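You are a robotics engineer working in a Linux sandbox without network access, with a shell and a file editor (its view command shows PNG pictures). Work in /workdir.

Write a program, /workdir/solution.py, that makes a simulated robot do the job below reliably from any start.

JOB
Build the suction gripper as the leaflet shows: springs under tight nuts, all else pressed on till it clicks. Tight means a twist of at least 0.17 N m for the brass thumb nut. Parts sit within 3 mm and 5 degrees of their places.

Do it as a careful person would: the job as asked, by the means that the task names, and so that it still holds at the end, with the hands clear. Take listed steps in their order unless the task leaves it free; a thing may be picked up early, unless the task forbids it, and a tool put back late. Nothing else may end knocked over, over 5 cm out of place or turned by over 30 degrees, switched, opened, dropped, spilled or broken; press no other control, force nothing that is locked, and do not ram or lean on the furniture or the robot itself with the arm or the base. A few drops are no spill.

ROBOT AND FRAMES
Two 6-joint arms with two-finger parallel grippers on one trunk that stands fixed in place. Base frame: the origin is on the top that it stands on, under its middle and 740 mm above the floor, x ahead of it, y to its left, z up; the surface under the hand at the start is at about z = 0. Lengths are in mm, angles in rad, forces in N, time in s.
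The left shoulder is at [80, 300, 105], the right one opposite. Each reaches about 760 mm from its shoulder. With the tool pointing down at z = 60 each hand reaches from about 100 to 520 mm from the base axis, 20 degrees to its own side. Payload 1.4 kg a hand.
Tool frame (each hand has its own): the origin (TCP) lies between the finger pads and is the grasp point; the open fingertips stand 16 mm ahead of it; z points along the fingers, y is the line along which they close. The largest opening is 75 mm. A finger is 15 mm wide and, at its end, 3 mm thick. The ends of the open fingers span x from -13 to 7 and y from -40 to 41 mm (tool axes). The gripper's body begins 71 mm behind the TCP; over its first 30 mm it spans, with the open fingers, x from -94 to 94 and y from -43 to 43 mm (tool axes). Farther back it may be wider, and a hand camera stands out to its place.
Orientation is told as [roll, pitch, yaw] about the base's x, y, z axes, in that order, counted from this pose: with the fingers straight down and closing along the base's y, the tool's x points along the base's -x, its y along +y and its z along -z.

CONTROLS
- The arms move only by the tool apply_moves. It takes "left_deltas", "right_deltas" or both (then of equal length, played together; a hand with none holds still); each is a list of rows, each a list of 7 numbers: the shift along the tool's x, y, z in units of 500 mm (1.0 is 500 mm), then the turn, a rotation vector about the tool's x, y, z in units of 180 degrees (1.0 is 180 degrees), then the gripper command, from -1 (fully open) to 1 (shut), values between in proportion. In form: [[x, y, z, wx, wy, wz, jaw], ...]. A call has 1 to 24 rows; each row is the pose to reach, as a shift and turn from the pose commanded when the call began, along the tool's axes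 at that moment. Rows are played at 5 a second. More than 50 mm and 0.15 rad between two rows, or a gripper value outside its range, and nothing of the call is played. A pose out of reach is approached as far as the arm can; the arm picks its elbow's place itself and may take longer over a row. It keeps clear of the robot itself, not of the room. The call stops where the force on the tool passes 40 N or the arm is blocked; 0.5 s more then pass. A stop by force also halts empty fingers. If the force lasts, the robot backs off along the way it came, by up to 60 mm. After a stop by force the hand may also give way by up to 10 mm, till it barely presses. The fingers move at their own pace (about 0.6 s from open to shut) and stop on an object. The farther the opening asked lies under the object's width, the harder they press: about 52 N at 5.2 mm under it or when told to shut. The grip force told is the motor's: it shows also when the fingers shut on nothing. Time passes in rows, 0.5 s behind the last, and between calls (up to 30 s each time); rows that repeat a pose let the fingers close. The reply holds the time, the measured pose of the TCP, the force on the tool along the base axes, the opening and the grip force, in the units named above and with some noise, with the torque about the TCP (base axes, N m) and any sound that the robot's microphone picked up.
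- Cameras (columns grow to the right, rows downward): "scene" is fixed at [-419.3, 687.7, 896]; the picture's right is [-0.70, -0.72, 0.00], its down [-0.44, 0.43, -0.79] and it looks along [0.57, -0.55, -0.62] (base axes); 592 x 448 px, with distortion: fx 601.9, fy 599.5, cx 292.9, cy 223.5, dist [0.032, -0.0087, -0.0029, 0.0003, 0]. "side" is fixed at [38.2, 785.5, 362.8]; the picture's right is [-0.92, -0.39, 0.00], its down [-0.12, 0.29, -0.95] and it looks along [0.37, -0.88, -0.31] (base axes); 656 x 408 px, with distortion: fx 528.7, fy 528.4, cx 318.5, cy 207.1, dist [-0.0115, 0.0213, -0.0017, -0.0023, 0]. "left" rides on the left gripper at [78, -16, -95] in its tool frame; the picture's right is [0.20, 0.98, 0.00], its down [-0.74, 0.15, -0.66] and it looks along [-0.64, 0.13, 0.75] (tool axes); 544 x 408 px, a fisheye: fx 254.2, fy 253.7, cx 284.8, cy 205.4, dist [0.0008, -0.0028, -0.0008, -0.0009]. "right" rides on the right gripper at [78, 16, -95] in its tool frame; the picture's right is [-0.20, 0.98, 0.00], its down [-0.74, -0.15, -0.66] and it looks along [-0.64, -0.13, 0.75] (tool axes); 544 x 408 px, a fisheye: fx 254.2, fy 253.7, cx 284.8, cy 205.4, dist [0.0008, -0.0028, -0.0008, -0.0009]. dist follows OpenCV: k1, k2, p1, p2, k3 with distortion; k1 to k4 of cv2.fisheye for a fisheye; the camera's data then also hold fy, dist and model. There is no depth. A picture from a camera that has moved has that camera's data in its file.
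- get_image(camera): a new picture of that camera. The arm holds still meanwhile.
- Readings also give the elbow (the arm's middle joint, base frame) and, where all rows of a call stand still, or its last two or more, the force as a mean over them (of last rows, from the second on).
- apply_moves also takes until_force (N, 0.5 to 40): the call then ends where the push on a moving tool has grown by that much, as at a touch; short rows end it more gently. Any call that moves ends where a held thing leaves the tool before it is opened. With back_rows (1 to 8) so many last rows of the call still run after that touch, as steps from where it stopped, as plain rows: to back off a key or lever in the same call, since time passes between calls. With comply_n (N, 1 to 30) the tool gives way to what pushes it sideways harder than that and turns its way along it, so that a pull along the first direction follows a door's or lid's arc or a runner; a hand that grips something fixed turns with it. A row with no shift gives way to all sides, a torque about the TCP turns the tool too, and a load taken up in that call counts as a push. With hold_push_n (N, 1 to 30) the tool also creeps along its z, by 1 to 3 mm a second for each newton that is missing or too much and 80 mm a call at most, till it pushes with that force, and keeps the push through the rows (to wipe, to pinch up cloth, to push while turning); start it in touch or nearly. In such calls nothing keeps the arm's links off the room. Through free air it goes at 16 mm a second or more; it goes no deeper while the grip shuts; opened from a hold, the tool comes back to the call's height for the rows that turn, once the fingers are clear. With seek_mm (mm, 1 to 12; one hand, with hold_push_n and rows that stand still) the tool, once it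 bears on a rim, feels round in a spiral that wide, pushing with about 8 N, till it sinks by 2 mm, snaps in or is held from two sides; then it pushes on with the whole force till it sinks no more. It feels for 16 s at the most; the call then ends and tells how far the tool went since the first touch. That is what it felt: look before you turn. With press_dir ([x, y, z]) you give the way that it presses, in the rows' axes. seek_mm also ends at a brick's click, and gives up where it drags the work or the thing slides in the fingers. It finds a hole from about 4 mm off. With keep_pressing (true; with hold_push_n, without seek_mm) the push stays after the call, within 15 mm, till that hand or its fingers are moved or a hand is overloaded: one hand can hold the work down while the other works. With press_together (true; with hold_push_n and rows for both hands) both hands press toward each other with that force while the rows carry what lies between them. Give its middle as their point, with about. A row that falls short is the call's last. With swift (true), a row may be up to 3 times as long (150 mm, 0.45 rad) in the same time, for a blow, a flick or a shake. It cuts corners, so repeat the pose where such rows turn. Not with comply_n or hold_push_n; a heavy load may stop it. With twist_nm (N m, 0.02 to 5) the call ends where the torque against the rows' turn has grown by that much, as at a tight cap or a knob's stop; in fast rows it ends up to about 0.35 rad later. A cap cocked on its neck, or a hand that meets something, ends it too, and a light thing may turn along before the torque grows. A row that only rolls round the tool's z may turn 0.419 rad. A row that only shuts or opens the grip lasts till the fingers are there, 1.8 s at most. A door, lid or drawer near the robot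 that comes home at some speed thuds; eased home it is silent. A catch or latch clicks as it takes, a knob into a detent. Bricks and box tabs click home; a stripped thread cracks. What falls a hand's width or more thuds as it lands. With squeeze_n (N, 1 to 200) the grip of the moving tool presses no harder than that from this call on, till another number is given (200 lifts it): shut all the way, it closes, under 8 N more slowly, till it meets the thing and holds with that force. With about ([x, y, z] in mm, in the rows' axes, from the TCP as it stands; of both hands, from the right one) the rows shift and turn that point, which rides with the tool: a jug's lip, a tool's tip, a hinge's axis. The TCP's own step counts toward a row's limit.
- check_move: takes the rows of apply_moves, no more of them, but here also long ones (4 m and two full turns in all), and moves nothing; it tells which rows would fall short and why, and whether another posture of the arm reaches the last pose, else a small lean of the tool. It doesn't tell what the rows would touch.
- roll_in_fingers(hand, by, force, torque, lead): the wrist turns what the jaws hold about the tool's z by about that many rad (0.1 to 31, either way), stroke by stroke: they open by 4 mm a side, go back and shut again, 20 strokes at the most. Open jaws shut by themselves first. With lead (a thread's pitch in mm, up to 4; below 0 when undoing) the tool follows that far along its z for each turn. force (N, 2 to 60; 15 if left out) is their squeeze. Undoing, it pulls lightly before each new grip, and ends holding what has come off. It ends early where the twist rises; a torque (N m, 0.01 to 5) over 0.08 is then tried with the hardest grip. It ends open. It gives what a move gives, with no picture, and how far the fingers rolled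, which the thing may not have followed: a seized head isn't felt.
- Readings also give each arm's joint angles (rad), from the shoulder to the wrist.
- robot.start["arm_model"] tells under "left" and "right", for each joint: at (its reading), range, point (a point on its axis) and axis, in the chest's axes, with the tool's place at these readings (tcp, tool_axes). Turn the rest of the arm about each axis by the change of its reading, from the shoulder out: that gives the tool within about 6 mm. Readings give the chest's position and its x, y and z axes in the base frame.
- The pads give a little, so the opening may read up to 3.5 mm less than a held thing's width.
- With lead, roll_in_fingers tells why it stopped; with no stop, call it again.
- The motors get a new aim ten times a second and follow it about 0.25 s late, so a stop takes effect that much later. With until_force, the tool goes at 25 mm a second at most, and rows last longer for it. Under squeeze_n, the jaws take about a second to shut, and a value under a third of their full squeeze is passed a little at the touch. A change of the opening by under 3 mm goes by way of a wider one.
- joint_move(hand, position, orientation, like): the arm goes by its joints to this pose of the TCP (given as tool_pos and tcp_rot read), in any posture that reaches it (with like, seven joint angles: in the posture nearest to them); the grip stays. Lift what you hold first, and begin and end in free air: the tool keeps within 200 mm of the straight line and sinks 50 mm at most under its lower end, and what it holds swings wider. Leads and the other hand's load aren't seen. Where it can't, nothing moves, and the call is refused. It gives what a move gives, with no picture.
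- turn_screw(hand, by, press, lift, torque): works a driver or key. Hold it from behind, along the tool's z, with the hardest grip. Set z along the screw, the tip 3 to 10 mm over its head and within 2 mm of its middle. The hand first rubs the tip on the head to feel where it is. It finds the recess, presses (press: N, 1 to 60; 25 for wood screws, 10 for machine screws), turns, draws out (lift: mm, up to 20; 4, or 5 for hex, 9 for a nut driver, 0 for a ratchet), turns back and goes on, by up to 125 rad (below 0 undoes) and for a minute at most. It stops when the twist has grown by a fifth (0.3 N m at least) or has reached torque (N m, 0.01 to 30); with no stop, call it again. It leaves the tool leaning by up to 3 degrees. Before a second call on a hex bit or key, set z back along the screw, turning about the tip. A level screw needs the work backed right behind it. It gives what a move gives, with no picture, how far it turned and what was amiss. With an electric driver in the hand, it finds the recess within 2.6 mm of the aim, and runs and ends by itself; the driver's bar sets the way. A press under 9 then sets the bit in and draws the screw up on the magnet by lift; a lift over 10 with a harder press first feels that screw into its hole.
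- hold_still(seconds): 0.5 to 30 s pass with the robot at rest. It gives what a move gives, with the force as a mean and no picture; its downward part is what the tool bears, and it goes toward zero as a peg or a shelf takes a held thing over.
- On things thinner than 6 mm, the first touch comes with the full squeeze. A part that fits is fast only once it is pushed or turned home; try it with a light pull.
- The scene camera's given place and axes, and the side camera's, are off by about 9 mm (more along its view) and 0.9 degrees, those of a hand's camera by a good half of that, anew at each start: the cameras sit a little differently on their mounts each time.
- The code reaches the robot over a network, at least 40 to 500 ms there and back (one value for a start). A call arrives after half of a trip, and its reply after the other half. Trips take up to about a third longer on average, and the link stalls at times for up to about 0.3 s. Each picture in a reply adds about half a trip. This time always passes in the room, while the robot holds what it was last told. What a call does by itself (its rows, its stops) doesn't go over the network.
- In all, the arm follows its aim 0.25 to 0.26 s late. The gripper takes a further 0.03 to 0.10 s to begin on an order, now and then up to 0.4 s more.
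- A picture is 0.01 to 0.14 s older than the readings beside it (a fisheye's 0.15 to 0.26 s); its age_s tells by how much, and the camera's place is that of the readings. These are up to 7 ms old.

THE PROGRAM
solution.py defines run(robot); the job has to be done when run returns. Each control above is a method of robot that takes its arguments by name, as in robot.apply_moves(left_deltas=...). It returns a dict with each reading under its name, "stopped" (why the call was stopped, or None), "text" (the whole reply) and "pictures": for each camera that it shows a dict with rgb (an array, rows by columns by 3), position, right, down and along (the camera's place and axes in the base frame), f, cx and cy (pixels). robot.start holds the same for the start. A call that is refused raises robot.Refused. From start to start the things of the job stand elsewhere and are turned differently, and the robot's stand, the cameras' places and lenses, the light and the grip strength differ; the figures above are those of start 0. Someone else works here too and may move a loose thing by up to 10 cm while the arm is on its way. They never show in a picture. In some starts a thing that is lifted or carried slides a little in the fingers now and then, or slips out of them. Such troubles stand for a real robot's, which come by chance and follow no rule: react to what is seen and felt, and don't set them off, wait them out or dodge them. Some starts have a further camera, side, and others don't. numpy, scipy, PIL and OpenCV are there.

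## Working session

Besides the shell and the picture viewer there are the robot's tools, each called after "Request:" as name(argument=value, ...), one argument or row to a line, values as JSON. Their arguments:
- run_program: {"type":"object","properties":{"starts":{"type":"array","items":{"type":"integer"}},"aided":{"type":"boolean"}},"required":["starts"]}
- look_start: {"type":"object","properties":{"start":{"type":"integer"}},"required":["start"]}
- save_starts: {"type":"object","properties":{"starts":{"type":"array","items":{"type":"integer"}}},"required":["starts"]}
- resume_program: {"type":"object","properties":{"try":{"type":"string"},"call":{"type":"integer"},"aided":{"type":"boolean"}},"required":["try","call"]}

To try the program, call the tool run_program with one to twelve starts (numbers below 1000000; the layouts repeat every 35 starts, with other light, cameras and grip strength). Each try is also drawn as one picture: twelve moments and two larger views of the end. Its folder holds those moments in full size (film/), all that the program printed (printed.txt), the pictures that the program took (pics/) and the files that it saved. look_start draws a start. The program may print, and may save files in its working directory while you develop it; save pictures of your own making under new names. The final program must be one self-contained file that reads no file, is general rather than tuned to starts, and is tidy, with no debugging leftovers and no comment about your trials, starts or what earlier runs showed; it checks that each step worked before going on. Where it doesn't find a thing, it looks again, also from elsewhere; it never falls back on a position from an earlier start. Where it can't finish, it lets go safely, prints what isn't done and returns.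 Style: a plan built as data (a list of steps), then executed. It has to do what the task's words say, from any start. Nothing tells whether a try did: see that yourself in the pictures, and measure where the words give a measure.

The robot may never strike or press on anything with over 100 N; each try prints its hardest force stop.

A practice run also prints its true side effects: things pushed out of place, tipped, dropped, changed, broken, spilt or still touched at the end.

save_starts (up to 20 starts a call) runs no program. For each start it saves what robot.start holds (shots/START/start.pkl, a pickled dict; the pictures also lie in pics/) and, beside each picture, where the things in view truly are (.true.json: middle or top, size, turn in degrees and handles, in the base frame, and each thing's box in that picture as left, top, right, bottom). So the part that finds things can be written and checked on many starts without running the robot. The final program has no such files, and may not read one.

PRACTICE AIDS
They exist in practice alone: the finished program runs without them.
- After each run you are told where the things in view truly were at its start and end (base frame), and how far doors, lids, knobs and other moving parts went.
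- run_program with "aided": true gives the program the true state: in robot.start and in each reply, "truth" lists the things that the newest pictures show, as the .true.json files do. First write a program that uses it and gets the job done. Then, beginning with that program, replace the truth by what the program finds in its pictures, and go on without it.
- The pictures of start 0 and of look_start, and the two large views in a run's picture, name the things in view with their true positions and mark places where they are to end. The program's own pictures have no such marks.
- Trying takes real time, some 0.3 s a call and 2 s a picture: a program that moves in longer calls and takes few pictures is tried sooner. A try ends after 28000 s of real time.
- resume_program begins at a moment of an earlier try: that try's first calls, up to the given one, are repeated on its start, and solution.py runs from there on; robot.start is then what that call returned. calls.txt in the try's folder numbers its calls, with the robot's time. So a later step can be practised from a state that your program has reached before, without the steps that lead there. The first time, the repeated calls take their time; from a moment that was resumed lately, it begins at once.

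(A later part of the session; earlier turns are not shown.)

```bash
cd /workdir && cat src/c_vis.py
```

```text
# ---------------------------------------------------------------- pictures

@dataclass
class Fit:
    """The outcome of fitting an outline to a picture."""
    values: np.ndarray
    spread: np.ndarray    # covariance of the values
    support: float        # share of the visible outline that lies on an edge
    visible: float        # share of the outline that is in view


class View:
    """A hand camera's picture, with the arm's state at that time."""

    def __init__(self, picture, side, q, slack, gap):
        self.side, self.q, self.slack, self.gap = side, q, slack, gap
        self.rgb = picture["rgb"]
        self.focal = np.array([picture["f"], picture["fy"]])
        self.centre = np.array([picture["cx"], picture["cy"]])
        self.bulge = np.r_[np.array(picture["dist"])[3::-1], 1.0]
        self.camera = self.mount = self.hidden = self.balanced = None
        self.maps = {}

    def lens(self, points):
        """Pixels of points in the camera's frame."""
        r = np.hypot(points[..., 0], points[..., 1]) + 1e-9
        angle = np.arctan2(r, points[..., 2])
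        bent = angle * np.polyval(self.bulge, np.minimum(angle, 1.3) ** 2)
        return points[..., :2] * (bent / r)[..., None] * self.focal + self.centre

    def pixel(self, points):
        return self.lens((np.asarray(points, float) - self.camera[0]) @ self.camera[1])

    def ground(self, pixels, height):
        """Where the rays through pixels meet a level plane."""
        m = (np.asarray(pixels, float) - self.centre) / self.focal
        bent = np.hypot(m[..., 0], m[..., 1]) + 1e-9
        angle = bent
        for _ in range(4):
            angle = bent / np.polyval(self.bulge, np.minimum(angle, 1.3) ** 2)
        ray = np.concatenate([m * (np.sin(angle) / bent)[..., None], np.cos(angle)[..., None]], -1)
        ray = ray @ self.camera[1].T
        return self.camera[0] + ray * ((height - self.camera[0][2]) / np.minimum(ray[..., 2], -1e-3))[..., None]

    def paint(self, mask, solids, pose):
        """Fills in the silhouette of solids whose pose is given in the camera's frame."""
        for solid in solids:
            rim = self.outline([solid], pose, 6)[1]
            cv2.fillPoly(mask, [np.round(rim * 8).astype(np.int32)], 1, shift=3)
        return mask

    def prepare(self, mount):
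        """Masks the hand and the lens's rim, and takes the table's colour as white."""
        self.mount = mount
        rows, columns = np.indices(self.rgb.shape[:2])
        mask = (np.hypot(columns - columns.mean(), rows - rows.mean()) > 0.485 * columns.shape[1]).astype(np.uint8)
        body = block(96, 110, -110, -60) + (-42, 0, 0)
        self.paint(mask, finger_solids(self.gap, 1) + finger_solids(self.gap, -1) + [body], invert(mount))
        self.hidden = cv2.dilate(mask, np.ones((5, 5), np.uint8)) > 0
        rgb = self.rgb.astype(np.float32)
        sample = rgb[:240:4, ::4][~self.hidden[:240:4, ::4]]
        sample = sample[sample.max(1) >= min(70, np.median(sample))] + 1
        tint = sample / sample.mean(1, keepdims=True)
        warm = tint[:, 0] - tint[:, 2]
        low, high = np.percentile(warm, (50, 85))
        self.balanced = rgb / np.median(tint[(warm >= low) & (warm <= high)], 0)

    def behind(self, things):
        """The same view without what lies behind some (solids, pose) pairs."""
        mask = np.zeros(self.hidden.shape, np.uint8)
        for solids, pose in things:
            pose = chain(invert(self.camera), pose)
            self.paint(mask, [solid for solid in solids if (solid @ pose[1][2] + pose[0][2]).min() > 5], pose)
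        view = copy(self)
        view.hidden = self.hidden | (cv2.dilate(mask, np.ones((3, 3), np.uint8)) > 0)
        return view

    def shows(self, pixels):
        u, v = np.round(pixels).astype(int).T
        rows, columns = self.hidden.shape
        inside = (u >= 3) & (u < columns - 3) & (v >= 3) & (v < rows - 3)
        return inside & ~self.hidden[np.clip(v, 0, rows - 1), np.clip(u, 0, columns - 1)]

    def colour(self, name):
        """Two maps of a colour: its amount, which mixes linearly at edges, and its share of the brightness."""
        if name not in self.maps:
            r, g, b = cv2.split(cv2.GaussianBlur(self.balanced, (0, 0), 0.7))
            bright = np.maximum(np.maximum(r, g), b)
            if name == "dark":
                bright = cv2.morphologyEx(bright, cv2.MORPH_OPEN, cv2.getStructuringElement(cv2.MORPH_ELLIPSE, (5, 5)))
                around = cv2.morphologyEx(bright, cv2.MORPH_CLOSE, np.ones((45, 45), np.uint8))
                self.maps[name] = -bright, (around - bright) / (around + 15) - 0.15
            else:
                amount = {"red": 1.5 * r - 2.25 * g + 0.75 * b, "green": g - r,
                          "blue": np.minimum(b - r, 2 * (b - g)), "yellow": np.minimum(r - b, 2 * (g - b))}[name]
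                self.maps[name] = amount, amount / (bright + 15)
        return self.maps[name]

    def blobs(self, colour):
        """The pixels at the hearts of a colour's patches, and the patches' half widths there."""
        mask = ((self.colour(colour)[1] > 0.2) & ~self.hidden).astype(np.uint8)
        cv2.drawContours(mask, cv2.findContours(mask, cv2.RETR_EXTERNAL, cv2.CHAIN_APPROX_SIMPLE)[0], -1, 1, -1)
        depth = cv2.GaussianBlur(cv2.distanceTransform(mask, cv2.DIST_L2, 5), (0, 0), 1.5)
        peaks = (depth == cv2.dilate(depth, np.ones((11, 11), np.uint8))) & (depth > 1.3)
        pixels = cv2.connectedComponentsWithStats(peaks.astype(np.uint8))[3][1:]
        return pixels, depth[tuple(np.round(pixels).astype(int).T[::-1])] + 1

    def outline(self, solids, pose, spacing=1.5):
        """The silhouette of solids posed in the camera's frame: own points, pixels, outward normals."""
        middle = pose[0] + pose[1] @ np.vstack(solids).mean(0)
        along = middle / norm(middle)
        right = np.array([along[2], 0, -along[0]]) / np.hypot(along[0], along[2])
        axes = np.array([right, np.cross(along, right), along]).T

        def flat(points):
            g = (points @ pose[1].T + pose[0]) @ axes
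            return g[:, :2] / np.maximum(g[:, 2:], 1.0) * self.focal[0]

        hulls = []
        for solid in solids:
            order = cv2.convexHull(flat(solid).astype(np.float32), returnPoints=False)[:, 0]
            corners = solid[np.r_[order, order[0]]]
            hulls.append((corners, flat(corners)))
        points, tangents = [], []
        for corners, hull in hulls:
            sides = np.diff(hull, axis=0)
            lengths = np.hypot(*sides.T)
            ends = np.r_[0, np.cumsum(lengths)]
            count = int(np.clip(ends[-1] / spacing, 12, 400))
            run = (np.arange(count) + 0.5) * ends[-1] / count
            i = np.searchsorted(ends, run) - 1
            tangent = corners[i + 1] - corners[i]
            point = corners[i] + tangent * ((run - ends[i]) / lengths[i])[:, None]
            outside = flat(point) + 0.3 * sides[i, ::-1] * (1, -1) / lengths[i, None]
            free = np.ones(count, bool)
            for _, other in hulls:
                if other is not hull:
                    e, d = np.diff(other, axis=0), outside[:, None] - other[:-1]
                    free &= ~(e[:, 0] * d[..., 1] > e[:, 1] * d[..., 0]).all(1)
            points.append(point[free])
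            tangents.append(tangent[free])
        points, tangents = np.vstack(points), np.vstack(tangents)
        pixels = self.lens(points @ pose[1].T + pose[0])
        step = self.lens((points + 1e-3 * tangents) @ pose[1].T + pose[0]) - pixels
        return points, pixels, step[:, ::-1] * (1, -1) / (norm(step, axis=1, keepdims=True) + 1e-12)

    def search(self, kind, pose, reach):
        """The shift, within reach pixels, that lays a thing's outline best on its colour's edges."""
        _, pixels, normals = self.outline(kind.solids, pose, 3)
        steps = np.arange(-int(reach), int(reach) + 1)
        shifts = np.stack(np.meshgrid(steps, steps), -1).reshape(-1, 2)
        shifts = shifts[np.hypot(*shifts.T) <= reach]
        share = self.colour(kind.colour)[1]
        spots = pixels + shifts[:, None]
        contrast = sample(share, spots - 1.5 * normals) - sample(share, spots + 1.5 * normals)
        contrast *= self.shows(spots.reshape(-1, 2)).reshape(contrast.shape)
        return shifts[np.tanh(contrast / 0.25).sum(1).argmax()]

    def fit(self, kind, posed, values, prior):
        """Fits the values of posed(values), a pose in the camera's frame; prior is their spread about zero."""
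        amount, share = self.colour(kind.colour)
        # One more value: by how many pixels blur and shading swell the outline.
        values, weight = np.r_[values, 0.0], np.diag(1 / np.r_[prior, 0.4] ** 2)
        for reach in (3, 2, 1.5):
            points, pixels, normals = self.outline(kind.solids, posed(values[:-1]))
            pixels = pixels + (values[-1] - 0.35) * normals
            visible = self.shows(pixels).mean()
            seen = self.shows(pixels) & (points[:, 2] <= kind.coloured)
            if seen.sum() < 8:
                return Fit(values[:-1], np.linalg.inv(weight)[:-1, :-1], 0.0, 0.0)
            points, pixels, normals = points[seen], pixels[seen], normals[seen]

            def across(v):
                p, R = posed(v[:-1])
                return (self.lens(points @ R.T + p) * normals).sum(1) + v[-1]

            miss, sharp = find_edges(amount, pixels, normals, reach)
            edge = pixels + miss[:, None] * normals
            clear = (sharp > 0) & (sample(share, edge - 1.5 * normals) - sample(share, edge + 1.5 * normals) > 0.1)
            trust = clear / (1 + (3 * miss / reach) ** 2) * min(1, 40 / len(miss))
            J = slope(across, values)[1]
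            spread = np.linalg.inv(J.T @ (J * trust[:, None]) + weight)
            step = spread @ (J.T @ (trust * miss) - weight @ values)
            values = values + step
        return Fit(values[:-1], spread[:-1, :-1], np.mean(clear & (abs(miss - J @ step) < 0.9)), visible)

    def spot(self, kind, pose, reach):
        """Finds a thing near its expected pose: the pixel of its middle and the fit."""
        p, R = chain(invert(self.camera), pose)
        middle = p + R[:, 2] * kind.height / 2
        sideways = np.linalg.pinv(slope(self.lens, middle)[1])
        fit = self.fit(kind, lambda v: (p + sideways @ v, R), self.search(kind, (p, R), reach), (50, 50))
        return self.lens(middle + sideways @ fit.values), fit


def sample(image, pixels):
    spots = np.asarray(pixels, np.float32)
    rows = spots.reshape(len(spots), -1, 2)
    return cv2.remap(image, rows, None, cv2.INTER_LINEAR, borderMode=cv2.BORDER_REPLICATE).reshape(spots.shape[:-1])


def find_edges(image, pixels, normals, reach):
    """Along each normal, how far out the image falls most steeply, and by how much."""
    steps = np.arange(-reach - 1.25, reach + 1.3, 0.5)
    profile = sample(image, pixels[:, None] + normals[:, None] * steps[:, None])
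    fall = profile[:, :-3] - profile[:, 3:]
    best = fall[:, 1:-1].argmax(1) + 1
    before, peak, after = (fall[np.arange(len(best)), best + k] for k in (-1, 0, 1))
    between = np.clip((before - after) / np.minimum(before - 2 * peak + after, -1e-6), -1, 1)
    return steps[best] + 0.75 + 0.25 * between, peak * ((peak >= before) & (peak >= after))


def shifted_mount(mount, error):
    return mount[0] + error[:3], turn(error[3:]) @ mount[1]


def fit_mount(views, mount):
    """How the camera truly sits on the hand, from the open fingers in several pictures: error, covariance."""
    view = views[0]
    dark = -cv2.GaussianBlur(np.mean([v.rgb.mean(2, dtype=np.float32) for v in views], 0), (0, 0), 0.7)
    weight = np.diag(1 / np.array([6, 6, 6, 0.007, 0.007, 0.007]) ** 2)

    def rim(side, error, upto):
        points, pixels, normals = view.outline(finger_solids(view.gap, side)[:2], invert(shifted_mount(mount, error)))
        keep = points[:, 2] > upto
        return points[keep], pixels[keep], normals[keep]

    def seen(points, error):
        p, R = shifted_mount(mount, error)
        return view.lens((points - p) @ R)

    error = np.zeros(6)
    shifts = np.mgrid[-45:46, -45:46].reshape(2, -1).T
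    found = []
    for side in (1, -1):
        _, pixels, normals = rim(side, error, -12)
        spots = pixels + shifts[:, None]
        contrast = sample(dark, spots - 2 * normals) - sample(dark, spots + 2 * normals)
        found.append(shifts[np.minimum(contrast, 60).sum(1).argmax()])
    tips = np.array([(3, side * view.gap / 2, 8) for side in (1, -1)])
    J = slope(lambda e: seen(tips, e).ravel(), error)[1]
    error = np.linalg.solve(J.T @ J + weight, J.T @ np.concatenate(found))
    for reach in (8, 6, 5, 4, 3, 2, 2):
        points, pixels, normals = (np.vstack(both) for both in zip(rim(1, error, -40), rim(-1, error, -40)))
        miss, sharp = find_edges(dark, pixels, normals, reach)
        trust = 0.5 * (sharp > 6) / (1 + (4 * miss / reach) ** 2)
        J = slope(lambda e: (seen(points, e) * normals).sum(1), error)[1]
        spread = np.linalg.inv(J.T @ (J * trust[:, None]) + weight)
        error = error + spread @ (J.T @ (trust * miss) - weight @ error)
    if np.mean((sharp > 6) & (abs(miss) < 1)) < 0.5:
        raise Trouble("the fingers could not be made out in a hand camera's pictures")
    return error, spread + np.diag([0.05, 0.02, 0.05, 0, 0, 0])


# ---------------------------------------------------------------- calibration

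class Calibration:
    """A Kalman filter over the plate's place and the ways in which each arm differs from its readings."""
    ZERO, SHIFT, TILT, SAG, PLAY, MOUNT, LOCAL = (slice(a, b) for a, b in (
        (0, 6), (6, 9), (9, 11), (11, 14), (14, 20), (20, 26), (26, 32)))
    SIZE = 32
    LOCAL_SPREAD = np.array([0.5, 0.5, 0.5, 0.002, 0.002, 0.002])
    REST = np.array([0.0, 0.44, 1.33, 1.37, 1.56, 0.0])

    def __init__(self, mounts):
        self.mounts = mounts
        mean = np.zeros(self.SIZE)
        mean[self.TILT] = 0, -0.014
        mean[self.SAG] = 0.006, 0.004, 0.012
        mean[self.PLAY] = -np.array([2.6, 1.0, 0.7, 0.7, 2.1, 2.6]) / 1000
        spread = np.r_[0.01, 0.02, 0.02, 0.06, 0.03, 0.03, [6] * 3, 0.008, 0.012, 0.005, 0.012, 0.012,
                       [0.0008] * 6, [6] * 3, [0.007] * 3, self.LOCAL_SPREAD]
        self.x = np.r_[0, 0, 0, mean, mean]
        self.P = np.diag(np.r_[30, 30, 0.06, spread, spread] ** 2)
        self.last = {1: self.REST, -1: self.REST}

    def index(self, side, part=slice(None)):
        return (3 + (side < 0) * self.SIZE + np.arange(self.SIZE))[part]

    def own(self, side):
        return self.x[self.index(side)]

    def set_mount(self, side, error, spread):
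        i = self.index(side, self.MOUNT)
        self.x[i], self.P[np.ix_(i, i)] = error, spread

    def nearness(self, side, q):
        """How much of the error seen in the last picture still holds in another posture."""
        return np.exp(-0.03 - norm((q - self.last[side]) * (1, 1, 1, 1, 1, 0.4)) / 0.8)

    def tool(self, side, q, slack, own=None):
        """The tool's true pose; slack tells, from -1 to 1, which way each joint last turned."""
        own = self.own(side) if own is None else own
        upper, fore = 1.05 * np.sin(q[1]), np.sin(q[1] + q[2] - FOREARM_BEND) + 0.3 * np.sin(q[1:4].sum())
        sag = own[self.SAG]
        bent = q + own[self.ZERO] + own[self.PLAY] * slack + (0, sag[0] * upper + sag[1] * fore, sag[2] * fore, 0, 0, 0)
        p, R = forward(bent, side)
        # Joint zeros turn the hand but leave its place at rest about right.
        p = p - forward(self.REST + own[self.ZERO], side)[0] + forward(self.REST, side)[0]
        tilt, foot = turn((*own[self.TILT], 0)), shoulder(side)
        local = own[self.LOCAL] * self.nearness(side, q)
        return tilt @ (p - foot) + foot + own[self.SHIFT] + local[:3], turn(local[3:]) @ tilt @ R

    def joints(self, side, pose, slack=0.0, rounds=4):
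        """The joint readings at which the tool truly has a pose."""
        asked = pose
        for _ in range(rounds):
            q = inverse(asked, side)
            read, true = forward(q, side), self.tool(side, q, slack)
            asked = pose[0] + read[0] - true[0], read[1] @ true[1].T @ pose[1]
        return inverse(asked, side)

    def mount(self, side, own=None):
        return shifted_mount(self.mounts[side], (self.own(side) if own is None else own)[self.MOUNT])

    def camera(self, view, own=None):
        return chain(self.tool(view.side, view.q, view.slack, own), self.mount(view.side, own))

    def on_plate(self, at, plate=None):
        """The pose of a place on the plate; its x runs along the key."""
        x, y, yaw = self.x[:3] if plate is None else plate
        return np.array([x, y, 0]) + rz(yaw) @ at, rz(yaw + np.pi / 2)

    def observe(self, view, fittings):
        """Takes in the fittings that a picture shows and places its camera. Returns those that were found."""
        local, keep = self.index(view.side, self.LOCAL), self.nearness(view.side, view.q)
        self.x[local] *= keep
        self.P[local] *= keep
        self.P[:, local] *= keep
        self.P[local, local] += (1 - keep ** 2) * self.LOCAL_SPREAD ** 2
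        self.last[view.side] = view.q
        used = np.r_[0:3, self.index(view.side)]
        middles = np.array([at + UP * kind.height / 2 for kind, at in fittings]).reshape(-1, 3)

        def predict(state):
            p, R = self.camera(view, state[3:])
            return view.lens((middles @ rz(state[2]).T + (*state[:2], 0) - p) @ R).ravel()

        found, J = [], None
        view.camera = self.camera(view)
        for i, (kind, at) in enumerate(fittings):
            pose, rows = self.on_plate(at), slice(2 * i, 2 * i + 2)
            expected = predict(self.x[used])[rows]
            if norm(pose[0] - view.camera[0]) > (450 if kind in (KEY, PEG) else 340) or not view.shows(expected):
                continue
            if J is None:
                J = slope(predict, self.x[used], 1e-5)[1]
            H = np.zeros((2, len(self.x)))
            H[:, used] = J[rows]
            doubt = H @ self.P @ H.T
            reach = 2 + 3 * np.sqrt(np.linalg.eigvalsh(doubt)[1])
            if reach > {KEY: 200, PEG: 25}.get(kind, 14):
                continue
            pixel, fit = view.spot(kind, pose, min(reach, 45))
            doubt = doubt + fit.spread * 0.5 + np.eye(2) * (0.2 ** 2 + (0.02 * norm(pixel - expected)) ** 2)
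            miss = pixel - expected
            if fit.visible < 0.8 or fit.support < 0.65 or miss @ np.linalg.solve(doubt, miss) > 20:
                continue
            gain = self.P @ H.T @ np.linalg.inv(doubt)
            self.x += gain @ miss
            self.P -= gain @ doubt @ gain.T
            view.camera = self.camera(view)
            found.append((kind, at))
            if norm(miss) > 3:
                J = None
        return found
```

```bash
cd /workdir && cat src/d_arm.py src/e_bench.py
```

```text
# ---------------------------------------------------------------- moving an arm

TRAVEL_HEIGHT = 160.0
PAD = np.array([-1.5, 0.0, 10.0])


class Arm:
    """One arm. Its joints trail their aims by friction, so each aim is set ahead by that much."""
    LAG = {1: np.array([7, 18, 19, 18, 17, 15]) / 1000, -1: -np.array([6, 24, 20, 21, 17, 15]) / 1000}
    STIFFNESS = np.array([80, 80, 80, 10, 10, 10])    # N m / rad

    def __init__(self, robot, side, calibration):
        self.robot, self.side, self.calibration = robot, side, calibration
        self.name = "left" if side > 0 else "right"
        self.opening = FULL_GAP
        self.read(robot.start)
        self.aim = self.q.copy()

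    def read(self, reply):
        self.reply = reply
        self.q = inverse(read_pose(reply, self.name), self.side)
        self.gap = reply[self.name + "_finger_gap"]
        self.force = np.array(reply[self.name + "_contact_force"])
        self.twist = reply[self.name + "_moment"][2]

    def heard(self, *sounds):
        return any(line.startswith("heard") and sound in line for line in self.reply["text"].split("\n") for sound in sounds)

    @property
    def slack(self):
        return np.clip((self.aim - self.q) / (0.65 * self.LAG[1]), -1, 1)

    @property
    def pose(self):
        return self.calibration.tool(self.side, self.q, self.slack)

    def joints(self, pose, rounds=3):
        return self.calibration.joints(self.side, pose, self.slack, rounds)

    def eased(self, pose):
        """The joints for a pose, with the tool tipped outward as far as it takes to reach it."""
        across = rz(heading(self.side, pose[0])) @ (0, -1, 0)
        for tip in np.arange(0, 1.3, 0.04):
            tipped = pose[0], turn(tip * across) @ pose[1]
            q = self.joints(tipped, 1)
            if q[3] < JOINT_MAX[3] - 0.045 and q[2] > JOINT_MIN[2] + 0.1:
                break
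        return np.clip(self.joints(tipped), JOINT_MIN + 0.03, JOINT_MAX - 0.03)

    def play(self, aims, **options):
        """Sends joint aims as rows, with more rows between those that lie too far apart."""
        steps, pace = [self.aim], 3.2 if options.get("swift") else 1
        for aim in aims:
            a, b = forward(steps[-1], self.side), forward(aim, self.side)
            count = int(max(norm(a[0] - b[0]) / 42, norm(turn_of(a[1].T @ b[1])) / 0.135) / pace) + 1
            steps += list(np.linspace(steps[-1], aim, count + 1)[1:])
        for first in range(1, len(steps), 24):
            batch, back = steps[first:first + 24], invert(forward(self.aim, self.side))
            moves = [chain(back, forward(np.clip(aim, JOINT_MIN + 0.012, JOINT_MAX - 0.012), self.side)) for aim in batch]
            rows = [[*(p / 500).tolist(), *(turn_of(R) / np.pi).tolist(), 1 - 2 * self.opening / FULL_GAP] for p, R in moves]
            self.read(self.robot.apply_moves(**{self.name + "_deltas": rows}, **options))
            self.aim = np.clip(batch[-1], JOINT_MIN + 0.012, JOINT_MAX - 0.012)
            if self.reply["stopped"] or "out of reach" in self.reply["text"]:
                why = self.reply["stopped"] or "a pose was out of reach"
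                self.regain()
                raise Trouble(f"the {self.name} arm was stopped: {why}")

    def regain(self, lift=0.0):
        """Gives the arm a known aim again after a call that has changed it."""
        p, R = raised(forward(np.clip(self.q, JOINT_MIN + 0.03, JOINT_MAX - 0.03), self.side), lift)
        self.read(self.robot.joint_move(hand=self.name, position=p.tolist(), like=self.reply[self.name + "_joint angles"],
                                        orientation=Rotation.from_matrix(R @ DOWN).as_euler("xyz").tolist()))
        self.aim = inverse((p, R), self.side)

    def follow(self, path, rest=1, load=None, **options):
        """Goes through joint readings, one after the other, pushing with a load on the way if one is given."""
        aims, last, lag = [], self.q, self.aim - self.q
        for q in path:
            moving = abs(q - last) > 0.0015
            ahead = np.where(q > last, self.LAG[1], self.LAG[-1])
            kept = abs(lag - ahead) < 0.35 * abs(ahead) * (abs(q - self.q).max() < 0.15)
            lag = np.where(moving & ~kept, ahead, lag)
            last = np.where(moving, q, last)
            aims.append(last + lag + (0 if load is None else self.strain(q, PAD, load)))
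        self.play(aims + aims[-1:] * rest, **options)

    def strain(self, q, point, force):
        """How far beyond q the aims must lie for a point of the tool's frame to push with a force."""
        return slope(lambda x: chain(forward(x, self.side), (point, DOWN))[0] / 1000, q)[1].T @ force / self.STIFFNESS

    def line(self, start, end, step=33.0):
        """Joint readings along a straight line, bent where it would pass close by the arm's base."""
        turns = [turn_of(rz(-heading(self.side, p)) @ R @ DOWN) for p, R in (start, end)]
        nearest = min(220, distance(self.side, start[0]), distance(self.side, end[0]))
        sweep = heading(self.side, end[0]) - heading(self.side, start[0])
        count = int(max(norm(end[0] - start[0]) / step, norm(turns[1] - turns[0] + sweep * UP) / 0.115)) + 1
        path = []
        for share in np.arange(1, count + 1) / count:
            p = start[0] + share * (end[0] - start[0])
            outward = rz(heading(self.side, p))
            p = p + outward[:, 0] * max(nearest - distance(self.side, p), 0)
            path.append(self.eased((p, outward @ turn(turns[0] + share * (turns[1] - turns[0])) @ DOWN)))
        return path

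    def glide(self, pose, step=25.0):
        self.follow(self.line(self.pose, pose, step))

    def travel(self, pose):
        """Goes up, across above everything on the bench, and down to a pose."""
        start = self.pose
        up, over = (raised(end, max(TRAVEL_HEIGHT - end[0][2], 0)) for end in (start, pose))
        path = []
        for a, b, step in ((start, up, 22), (up, over, 36), (over, pose, 25)):
            if norm(a[0] - b[0]) > 2 or not np.allclose(a[1], b[1]):
                path += self.line(a, b, step)
                path += path[-1:]
        self.follow(path or [self.q])

    def settle(self, pose, point, within=0.4, height_weight=0.3):
        """Nudges few joints at a time until a point of the tool's frame is where that pose would put it."""
        lags = {way: lag.copy() for way, lag in self.LAG.items()}
        known = {way: np.zeros(6, bool) for way in lags}
        moved = np.ones(6, bool)
        weights = np.array([1, 1, height_weight, 18, 18, 12])

        def error(q):
            p, R = self.calibration.tool(self.side, q, self.slack)
            return np.r_[p + R @ point - pose[0] - pose[1] @ point, turn_of(R @ pose[1].T)] * weights

        for attempt in range(9):
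            for way in lags:
                fresh = moved & ((self.aim - self.q) / self.LAG[way] > 0.4)
                lags[way][fresh], known[way][fresh] = (self.aim - self.q)[fresh], True
            miss, J = slope(error, self.q)
            if attempt == 8 or (norm(miss[:3]) < within * (1 + 0.1 * attempt) and norm(miss[3:]) < within + 0.15):
                return norm(miss[:2])
            choices = []
            for chosen in map(np.array, product((False, True), repeat=6)):
                if chosen.any():
                    step = np.zeros(6)
                    step[chosen] = -np.linalg.solve(J[:, chosen].T @ J[:, chosen] + 100 * np.eye(chosen.sum()), J[:, chosen].T @ miss)
                    doubt = np.where(np.where(step > 0, known[1], known[-1]), 0.05, 0.13) * self.LAG[1] * chosen
                    choices.append((norm(miss + J @ step) ** 2 + norm(J * doubt) ** 2, step))
            step = min(choices, key=lambda choice: choice[0])[1]
            before = self.q
            aim = np.where(step == 0, before + 0.7 * (self.aim - before), before + step + np.where(step > 0, lags[1], lags[-1]))
            self.play([aim, aim])
            moved = step != 0

    def set_opening(self, opening, rows=2, **options):
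        self.opening = opening
        self.play([self.aim] * rows, **options)

    def look(self):
        picture = self.robot.get_image(camera=self.name)["pictures"][self.name]
        return View(picture, self.side, self.q, self.slack, self.gap)


def read_pose(reply, name):
    return np.array(reply[name + "_tool_pos"]), Rotation.from_euler("xyz", reply[name + "_tcp_rot"]).as_matrix() @ DOWN


def read_mount(reply, name):
    """Where a hand's camera is said to sit, in the tool's frame."""
    picture = reply["pictures"][name]
    axes = Rotation.from_matrix(np.array([picture["right"], picture["down"], picture["along"]]).T).as_matrix()
    return chain(invert(read_pose(reply, name)), (np.array(picture["position"]), axes))


# ---------------------------------------------------------------- what is on the bench

@dataclass(eq=False)
class Part:
    kind: Kind
    pose: tuple
    seat: tuple = None        # its place on the plate, once it is on
    seen_from: float = 1e3    # distance of the view that gave its pose
    relays: int = 0           # how often it has been set down on the way

    @property
    def middle(self):
        return self.pose[0] + self.pose[1][:, 2] * self.kind.height / 2

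    def posts(self):
        """Upright cylinders that take it in: x, y, radius, top."""
        p, R = self.pose
        if self.kind is EJECTOR:
            body = [p + R @ (x, 0, 12) for x in (-15, 0, 15)]
            return [(x, y, 15, z + (9 if self.seat else 14)) for x, y, z in body]
        upright = abs(R[2, 2])
        reach = max(self.kind.height / 2 - 0.6 * self.kind.radius, 0)
        top = self.middle[2] + upright * self.kind.height / 2 + np.sqrt(max(1 - upright ** 2, 0)) * self.kind.radius
        return [(*(self.middle + R[:, 2] * z)[:2], self.kind.radius, top)
                for z in ((0,) if upright > 0.95 else (-reach, 0, reach))]


class Bench:
    """The plate, the parts and whatever else the hands must keep clear of."""

    def __init__(self, calibration):
        self.calibration = calibration
        self.parts = []

    def loose(self, kind=None):
        return [part for part in self.parts if part.seat is None and kind in (None, part.kind)]

    def posts(self, skip=None):
        mast = (0, 0, 58, 1000)
        studs = [(*self.calibration.on_plate((*at, 0))[0][:2], 4.5, STUD_TOP) for at in STUDS]
        return np.array([mast] + studs + [post for part in self.parts if part is not skip for post in part.posts()])

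    def gaps(self, points, posts):
        """How far each point is from the posts and the plate, whose top counts as a little lower to allow work on it."""
        beside = np.hypot(points[:, :1] - posts[:, 0], points[:, 1:2] - posts[:, 1]) - posts[:, 2]
        local = abs(self.from_plate(points)[:, :2]) - PLATE_HALF
        plate = np.maximum(np.hypot(*np.maximum(local, 0).T) + np.minimum(local.max(1), 0), points[:, 2] - PLATE_TOP + 4)
        return np.minimum(np.maximum(beside, points[:, 2:] - posts[:, 3]).min(1), plate)

    def leaflet_gaps(self, points):
        """The leaflet's board leans back somewhere behind the plate."""
        x, y, z = self.from_plate(points).T
        return np.maximum(258 + 0.3 * z - x, abs(y) - 340)

    def from_plate(self, points):
        x, y, yaw = self.calibration.x[:3]
        return (points - (x, y, 0)) @ rz(yaw)

    def fittings(self):
        """The plate's marks that no part covers yet, the ejector's port among them once it is on."""
        on = [part for part in self.parts if part.seat]
        marks = FITTINGS + [(PORT, (*KEY_AT, EJECTOR_TOP)) for part in on if part.kind is EJECTOR]
        covered = [part.seat for part in on] + [(*part.seat[:2], STUD_TOP - TIP.height) for part in on if part.kind is NUT]
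        return [(kind, at) for kind, at in marks if at not in covered] + [
            (part.kind, part.seat) for part in on if part.kind in (CAP, SILENCER, NUT)]

    def screens(self):
        """What can hide a part on the table: the plate, in tiles, and all that stands on it."""
        on_plate = self.calibration.on_plate
        tile = block(PLATE_HALF[1] / 2, PLATE_HALF[0], PLATE_TOP - 10, PLATE_TOP)
        return ([([tile], on_plate((*(PLATE_HALF * at), 0))) for at in product((-0.5, 0.5), (-0.75, -0.25, 0.25, 0.75))]
                + [([lathe((4, PLATE_TOP), (4, STUD_TOP))], on_plate((*at, 0))) for at in STUDS]
                + [(part.kind.solids, part.pose) for part in self.parts if part.seat])

    def guess_plate(self, view):
        """Tries blue and yellow patches as key and peg. Yields how many fittings agree, and the plate's place."""
        keys, pegs = (view.ground(view.blobs(kind.colour)[0], PLATE_TOP + kind.height) for kind in (KEY, PEG))
        for key, peg in product(keys, pegs):
            if abs(norm(key - peg) - (KEY_AT[1] - PEG_AT[1])) < 14 and norm(key - view.camera[0]) < 430:
                yaw = wrap(np.arctan2(key[1] - peg[1], key[0] - peg[0]) - np.pi / 2)
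                trial = deepcopy(self.calibration)
                trial.x[:3] = *(key - rz(yaw) @ (*KEY_AT, 0))[:2], yaw
                yield len(trial.observe(copy(view), FITTINGS)), trial.x[:3]

    def sightings(self, view, known):
        """Parts that a picture seems to show, other than the known ones."""
        rest = view.behind([(part.kind.solids, part.pose) for part in known])
        for colour in dict.fromkeys(kind.colour for kind in LOOSE):
            for pixel, half_width in zip(*rest.blobs(colour)):
                guesses = []
                for kind in (kind for kind in LOOSE if kind.colour == colour):
                    middle = view.ground(pixel, kind.height / 2)
                    scale = view.focal[0] / norm(middle - view.camera[0])
                    if scale < 0.6 or not 0.3 < half_width / scale / kind.width < 0.9 or not self.may_hold(middle):
                        continue
                    for yaw in np.arange(6 if kind is EJECTOR else 1) * np.pi / 6:
                        part = Part(kind, (middle * (1, 1, 0), rz(yaw)))
                        part.pose, fit = locate(view, part, 2 + 0.3 * scale * max(kind.height, kind.radius))
                        if fit.visible > 0.5 and fit.support > 0.5:
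                            guesses.append((fit.support, part))
                if guesses:
                    yield max(guesses, key=lambda guess: guess[0])[1]

    def may_hold(self, p):
        """Whether a loose part can be there."""
        return (self.leaflet_gaps(p[None])[0] > -15 and norm(p[:2]) > 62
                and min(distance(1, p), distance(-1, p)) > 60 and (abs(self.from_plate(p)[:2]) > PLATE_HALF - 12).any())

    def judge(self, part, views):
        """How well the pictures bear a part out, and how much they count. Takes its pose from them."""
        found = []
        for view in sorted((view for view in views if view.shows(view.pixel(part.middle))),
                           key=lambda view: norm(part.middle - view.camera[0]))[:6]:
            far = norm(part.middle - view.camera[0])
            if far < 440:
                pose, fit = locate(view, part, 2 + 6 * view.focal[0] / far)
                if fit.visible > 0.5:
                    found.append((fit.support, fit.visible ** 2 * (300 / far) ** 2, far, pose))
        if not found:
            return 0.0, 0.0
        support, weight, far, pose = max(found, key=lambda f: f[0] ** 4 * f[1])
        if support > 0.5 and far < max(1.3 * part.seen_from, 240):
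            part.pose, part.seen_from = pose, far
        supports, weights = np.array([f[:2] for f in found]).T
        return (supports @ weights / weights.sum() + support) / 2, weights.sum()

    def update(self, views):
        """Drops the loose parts that are gone from their places and adds those that are new."""
        views = [view.behind(self.screens()) for view in views]
        for part in self.loose():
            score, weight = self.judge(part, views)
            if weight > 0.8 and score < 0.3:
                self.parts.remove(part)
        new = []
        for view in views:
            for part in self.sightings(view, self.loose() + [part for score, part in new if score > 0.85]):
                if not any(other.kind is part.kind and norm(other.middle - part.middle) < 5 for _, other in new):
                    score, weight = self.judge(part, views)
                    new.append((score - 0.1 / (weight + 0.1), part))
        for score, part in sorted(new, key=lambda pair: -pair[0]):
            if score > 0.5 and all(norm((part.middle - other.middle)[:2]) > 0.45 * (part.kind.width + other.kind.width)
                                   for other in self.loose()):
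                self.parts.append(part)


def locate(view, part, reach):
    """Fits a resting part's place to a picture: its pose and the fit."""
    middle, back = part.middle, invert(view.camera)
    shift = view.search(part.kind, chain(back, part.pose), reach)
    found = view.ground(view.pixel(middle) + shift, middle[2])

    def posed(v):
        return chain((found + (v[0], v[1], 0), rz(v[2])), (part.pose[0] - middle, part.pose[1]))

    turnable = part.kind is EJECTOR or abs(part.pose[1][2, 2]) < 0.9
    fit = view.fit(part.kind, lambda v: chain(back, posed(v)), (0, 0, 0), (10, 10, 0.4 if turnable else 1e-4))
    return posed(fit.values), fit
```

```bash
cd /workdir && cat src/f_plan.py; cat devhead.py dev.py m1.py
```

```text
# ---------------------------------------------------------------- choosing grasps

@dataclass(frozen=True)
class Step:
    """One part of the leaflet: what goes where on the plate, over a pin how long, and how it is made fast."""
    kind: Kind
    seat: tuple
    pin: float
    fasten: str

    def __str__(self):
        return f"{self.kind.name} at ({self.seat[0]}, {self.seat[1]}) on the plate"


@dataclass
class Carry:
    """A way to take a part from where it is to a goal."""
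    cost: float
    arm: Arm
    part: Part
    grasp: tuple      # the tool's pose
    width: float
    opening: float
    goal: tuple       # the part's pose
    final: bool


def pinch_pose(kind, p, yaw, lean, forward_by=0.0):
    """The tool's pose that holds a part standing at p."""
    R = attitude(yaw, lean)
    return p + (kind.pinch + 4 * abs(np.sin(lean))) * UP - R @ (forward_by - 1.5, 0, FINGER_END), R


class Planner:
    LEANS = (0.1, 0.0, 0.2, 0.3, -0.15, 0.4, -0.3, 0.5, -0.45, 0.6, 0.7, 0.8)
    SPINS = sorted(np.linspace(-2.2, 2.2, 23), key=abs)
    RELAY_COST = 2.5

    def __init__(self, bench, arms):
        self.bench, self.arms = bench, arms
        self.failed = []    # tool poses that did not work out

    def cost(self, arm, pose, opening, posts, rise):
        """How awkward it is to come straight down to a pose from rise above it."""
        if joint_room(inverse(pose, arm.side)) < -0.15:
            return np.inf
        q = arm.joints(pose, 1)
        room = min(joint_room(q), joint_room(arm.joints(raised(pose, rise), 1)))
        if room < 0.05:
            return np.inf
        points = hand_points(opening, arm.side) @ pose[1].T + pose[0]
        clear = min(self.bench.gaps(points, posts).min(), body_room(q, arm.side, opening) + 4, points[60:, 2].min())
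        if clear < 1.5:
            return np.inf
        tried = sum(norm(p - pose[0]) < 25 and norm(turn_of(R.T @ pose[1])) < 0.3 for p, R in self.failed)
        return (max(10 - clear, 0) ** 2 / 12 + 5 * max(0.15 - room, 0) + 4 * tried
                + max(10 - self.bench.leaflet_gaps(points).min(), 0) / 5
                + max(distance(arm.side, pose[0]) - 420, 0) / 200)

    def holds(self, arm, kind, pose, lean, posts, rise, spare):
        """The best way to hold a standing part, for each of its widths: width -> (cost, yaw, tool pose, opening)."""
        p, R = pose
        ahead, own = heading(arm.side, p), np.arctan2(R[1, 0], R[0, 0])
        if kind is EJECTOR:
            ways = [(wrap(own + k * np.pi / 2 - ahead), 50 if k % 2 else kind.width) for k in range(4)]
        else:
            ways = [(spin, kind.width) for spin in self.SPINS]
        best = {}
        for spin, width in ways:
            for penalty, extra, forward_by in ((0, spare, 0), (0.8, 11, 0), (1.3, 11, 4)):
                penalty += 0.15 * spin ** 2 + 0.5 * (width > kind.width)
                if penalty < best.get(width, (np.inf,))[0]:
                    tool, opening = pinch_pose(kind, p, ahead + spin, lean, forward_by), min(width + extra, FULL_GAP)
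                    cost = penalty + self.cost(arm, tool, opening, posts, rise)
                    if cost < best.get(width, (np.inf,))[0]:
                        best[width] = cost, ahead + spin, tool, opening
        return best

    def carry(self, arm, part, goal, rise, final, limit=np.inf):
        """The best way for an arm to take a standing part to a goal, if one costs less than limit."""
        if max(distance(arm.side, part.pose[0]), distance(arm.side, goal[0])) > 680:
            return None
        posts, best = self.bench.posts(part), None
        for lean in self.LEANS:
            leaning = (10 if final else 5) * (lean - 0.1) ** 2
            if leaning >= limit:
                continue
            puts = self.holds(arm, part.kind, goal, lean, posts, rise, 14)
            takes = puts and self.holds(arm, part.kind, part.pose, lean, posts, part.kind.height, 20)
            for width in puts.keys() & takes.keys():
                (take, yaw, grasp, opening), (put, new_yaw, _, _) = takes[width], puts[width]
                if leaning + take + put < limit:
                    limit = leaning + take + put
                    best = Carry(limit, arm, part, grasp, width, opening, (goal[0], rz(new_yaw - yaw) @ part.pose[1]), final)
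        return best

    def free_spots(self, part, sides, near):
        """Places on the table with room around them that suit the given arms, the best first."""
        spots = np.array(list(product(range(130, 500, 15), range(-480, 481, 15), (0,))), float)
        room = np.minimum(self.bench.gaps(spots, self.bench.posts(part)), self.bench.leaflet_gaps(spots) - 40)
        cost = np.maximum(75 - room, 0) ** 2 + norm(spots - near, axis=1)
        for side in sides:
            far = norm((spots - shoulder(side))[:, :2], axis=1)
            cost += 0.2 * np.maximum(far - 380, 0) ** 2 + np.maximum(240 - far, 0) ** 2
        chosen = []
        for spot in spots[np.argsort(cost)[:150]]:
            if all(norm(spot - other) > 40 for other in chosen):
                chosen.append(spot)
        return chosen[:4]

    def relay(self, arm, part, taker, limit):
        """The best way to set a part down where the taker can pick it up easily."""
        for spot in self.free_spots(part, {arm.side, taker.side}, part.pose[0]):
            way = self.carry(arm, part, (spot, rz(heading(taker.side, spot))), part.kind.height, False, limit)
            if way:
                return way
        return None

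    def choose(self, step, parts):
        """The next carry for a step: straight to its seat or, if that is much harder, by way of the table."""
        seat, best = self.bench.calibration.on_plate(step.seat), None
        for arm, part in product(self.arms, parts):
            best = self.carry(arm, part, seat, step.pin + 14, True, best.cost if best else np.inf) or best
        taker = min(self.arms, key=lambda arm: distance(arm.side, seat[0]))
        for arm, part in product(self.arms, parts):
            extra = self.RELAY_COST * (1 + 3 * part.relays)
            if not best or best.cost > extra:
                way = self.relay(arm, part, taker, best.cost - extra if best else np.inf)
                if way:
                    best, way.cost = way, way.cost + extra
        return best

    def stroke(self, step, nut):
        """The arm and the joint readings for the longest clockwise stroke round a nut on its stud."""
        posts, p, ways = self.bench.posts(nut), nut.pose[0], []
        for arm, lean in product(self.arms, (0.2, 0.1, 0.3)):
            poses = [pinch_pose(NUT, p, heading(arm.side, p) + spin, lean) for spin in np.linspace(1.8, -1.8, 11)]
            costs = [self.cost(arm, pose, NUT.width + 20, posts, 0) for pose in poses]
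            for first, last in product(range(11), repeat=2):
                if last > first + 1:
                    ways.append((last - first - max(costs[first:last + 1]) - abs(lean - 0.2), arm, poses[first:last + 1]))
        worth, arm, poses = max(ways, key=lambda way: way[0])
        if worth == -np.inf:
            raise Trouble("no arm can turn the nut")
        return arm, [arm.joints(pose) for pose in poses]


def leaflet_steps(bench):
    """The leaflet as a list. Of like seats, those far from the parts come first, while there is most choice."""
    def each(kind, places, height, pin, fasten):
        parts = [part.middle for part in bench.loose(kind)]
        steps = [Step(kind, (*at, height), pin, fasten) for at in places]
        return sorted(steps, key=lambda s: -sum(abs(p[1] - bench.calibration.on_plate(s.seat)[0][1]) for p in parts))

    return (each(CAP, PORTS, PLATE_TOP, PORT.height, "press")
            + each(EJECTOR, [KEY_AT], PLATE_TOP, KEY.height, "press")
            + each(SILENCER, [KEY_AT], EJECTOR_TOP, PORT.height, "press")
            + each(PROBE, [PEG_AT], PLATE_TOP, PEG.height, "press")
            + each(SPRING, STUDS, PLATE_TOP, STUD_TOP - PLATE_TOP, "lower")
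            + each(NUT, STUDS, SPRING_TOP, STUD_TOP - SPRING_TOP, "screw")
            + each(CUP, STUDS, STUD_TOP - TIP.height, TIP.height, "press"))


import signal, time, pickle, sys, traceback
np.set_printoptions(precision=2,suppress=True,linewidth=220)
OUT=None
def say(*a):
    global OUT
    if OUT is None: OUT=open('out.txt','w')
    print(*a,file=OUT,flush=True)
class Watchdog(BaseException): pass
def _alarm(*a): raise Watchdog()
def watchdog(n):
    try: signal.signal(signal.SIGALRM,_alarm); signal.alarm(n)
    except Exception as e: say('no watchdog',e)
_read=Arm.read
def _r(s,r):
    _read(s,r)
    s.extra=[l for l in r['text'].split('\n') if not l.startswith(('t:','left_','right_','chest','left joints','right joints'))]
Arm.read=_r
def show(s,tag=''):
    r=s.reply
    say('  ',tag,s.name[0],r['t'],'p',s.pose[0].round(1),'lag',((s.aim-s.q)*1000).round().astype(int),'F',s.force,'M',r[s.name+'_moment'],'gap',s.gap,r[s.name+'_finger_force'],r['stopped'] or '',s.extra or '')
_play=Arm.play
MOVES=[]
def _p(s,aims,**o):
    _play(s,aims,**o); show(s,sys._getframe(1).f_code.co_name[:6]+str(len(aims))); MOVES.append(dict(side=s.side,aim=s.aim,q=s.q,F=s.force,M=s.reply[s.name+'_moment'],t=s.reply['t']))
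Arm.play=_p
_regain=Arm.regain
def _rg(s,*a):
    show(s,'before regain'); _regain(s,*a); show(s,'regain')
Arm.regain=_rg
VIEWS=[]; TRUTH=[None]; T0=time.time()
def _look(s):
    r=s.robot.get_image(camera=s.name); v=View(r['pictures'][s.name],s.side,s.q,s.slack,s.gap); v.truth=TRUTH[0]=r.get('truth'); v.n=len(VIEWS)
    f=sys._getframe(1); tag=[]
    for _ in range(4):
        tag.append('%s'%f.f_code.co_name); f=f.f_back
    tag=[t for t in tag if t not in('look','w')][0]; b=B[0]
    pic=dict(r['pictures'][s.name]); pic['rgb']=cv2.imencode('.png',pic['rgb'])[1]
    VIEWS.append(dict(pic=pic,side=s.side,q=s.q,slack=s.slack,gap=s.gap,truth=v.truth,tag=tag,move=len(MOVES),held=b.held and b.held.kind.name,grip=b.grip,parts=[(p.kind.name,p.pose,p.seat) for p in b.bench.parts]))
    return v
Arm.look=_look
_obs=Calibration.observe
def _o(s,v,f):
    b=s.tool(v.side,v.q,v.slack)[0]; r=_obs(s,v,f)
    if s is B[0].calibration:
        say('look',v.n,VIEWS[v.n]['tag'],len(r),s.tool(v.side,v.q,v.slack)[0]-b); VIEWS[v.n].update(camera=v.camera,mount=s.mount(v.side),plate=s.x[:3].copy())
    return r
Calibration.observe=_o
def true_of(p):
    """estimated world point -> true frame, by way of the plate"""
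    return B[0].bench.from_plate(p)+np.r_[PL[0],0] if PL[0] is not None else p
def nearest(kind,p):
    c=[t for t in TRUTH[0] or [] if t['name']==kind.name]
    if c:
        t=min(c,key=lambda t:norm(np.array(t['centre'])-true_of(p))); return 'true-est',np.array(t['centre'])-true_of(p),'tilt',t['tilt'],'yaw',t['yaw']
    return ()
def trace(cls,name,after=None,quiet=False):
    f=getattr(cls,name)
    def w(s,*a,**k):
        if not quiet: say('>>',name,*[x for x in a if isinstance(x,(Step,int,float,str,Trouble))],'%.0fs cpu %.0f'%(time.time()-T0,time.process_time()))
        r=f(s,*a,**k)
        if after: after(s,r,*a)
        return r
    setattr(cls,name,w)
def _map(s,r,*a):
    say('plate',s.calibration.x[:3],PL[0])
    for sg in(1,-1): o=s.calibration.own(sg); say(sg,o[:6]*57.3,o[6:9],o[20:23])
    TRUTH[0]=ROBOT[0].start.get('truth')
    for p in s.bench.parts: say('  map',p.kind.name,p.pose[0].round(),*nearest(p.kind,p.middle))
    say('COUNT',[len(s.bench.loose(k)) for k in LOOSE])
def _grip(s,r,*a):
    if s.held:
        p,R=chain(s.arm.pose,s.grip); say('grip',s.held.kind.name,s.grip[0],'tilt %.1f'%np.degrees(np.arccos(min(1,R[2,2]))),*nearest(s.held.kind,p+R[:,2]*s.held.kind.height/2),r)
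def _carry(s,c,*a):
    if c: say('carry',c.arm.name,c.part.kind.name,c.part.pose[0],'cost %.1f lean %.2f'%(c.cost,np.arcsin(-c.grasp[1][2,0])),c.opening,c.goal[0],c.final)
B=[None]; PL=[None]; ROBOT=[None]
trace(Builder,'survey',_map); trace(Builder,'check_grip',_grip,True); trace(Planner,'choose',_carry,True)
trace(Builder,'push',lambda s,r,*a:say('push',a[1],'from',a[2:3],'off',s.off(a[0])),True)
trace(Builder,'inspect',lambda s,r,p,*a:say('inspect',p.kind.name,r,*nearest(p.kind,p.middle)),True)
for n in('do','pick','set_down','slip_over','press','lower','screw'): trace(Builder,n)
_init=Builder.__init__
def _i(s,robot):
    B[0]=s; ROBOT[0]=robot; _init(s,robot)
    if robot.start.get('truth'): PL[0]=np.array(devplate(robot.start['truth']))
Builder.__init__=_i
def run(robot):
    watchdog(WATCH)
    try: main(robot)
    except BaseException: say(traceback.format_exc())
    finally: pickle.dump(VIEWS,open('views.pkl','wb')); pickle.dump(MOVES,open('moves.pkl','wb')); say('END %.0fs cpu %.0f'%(time.time()-T0,time.process_time()))
WATCH=1500
def main(robot):
    b=Builder(robot); b.survey()
    for step in leaflet_steps(b.bench):
        try: b.do(step)
        except Trouble as e:
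            say('TROUBLE',e); b.release()
            b.arm.glide(raised(b.arm.pose,40)); b.bench.update([b.look()])
    b.use(None)
```

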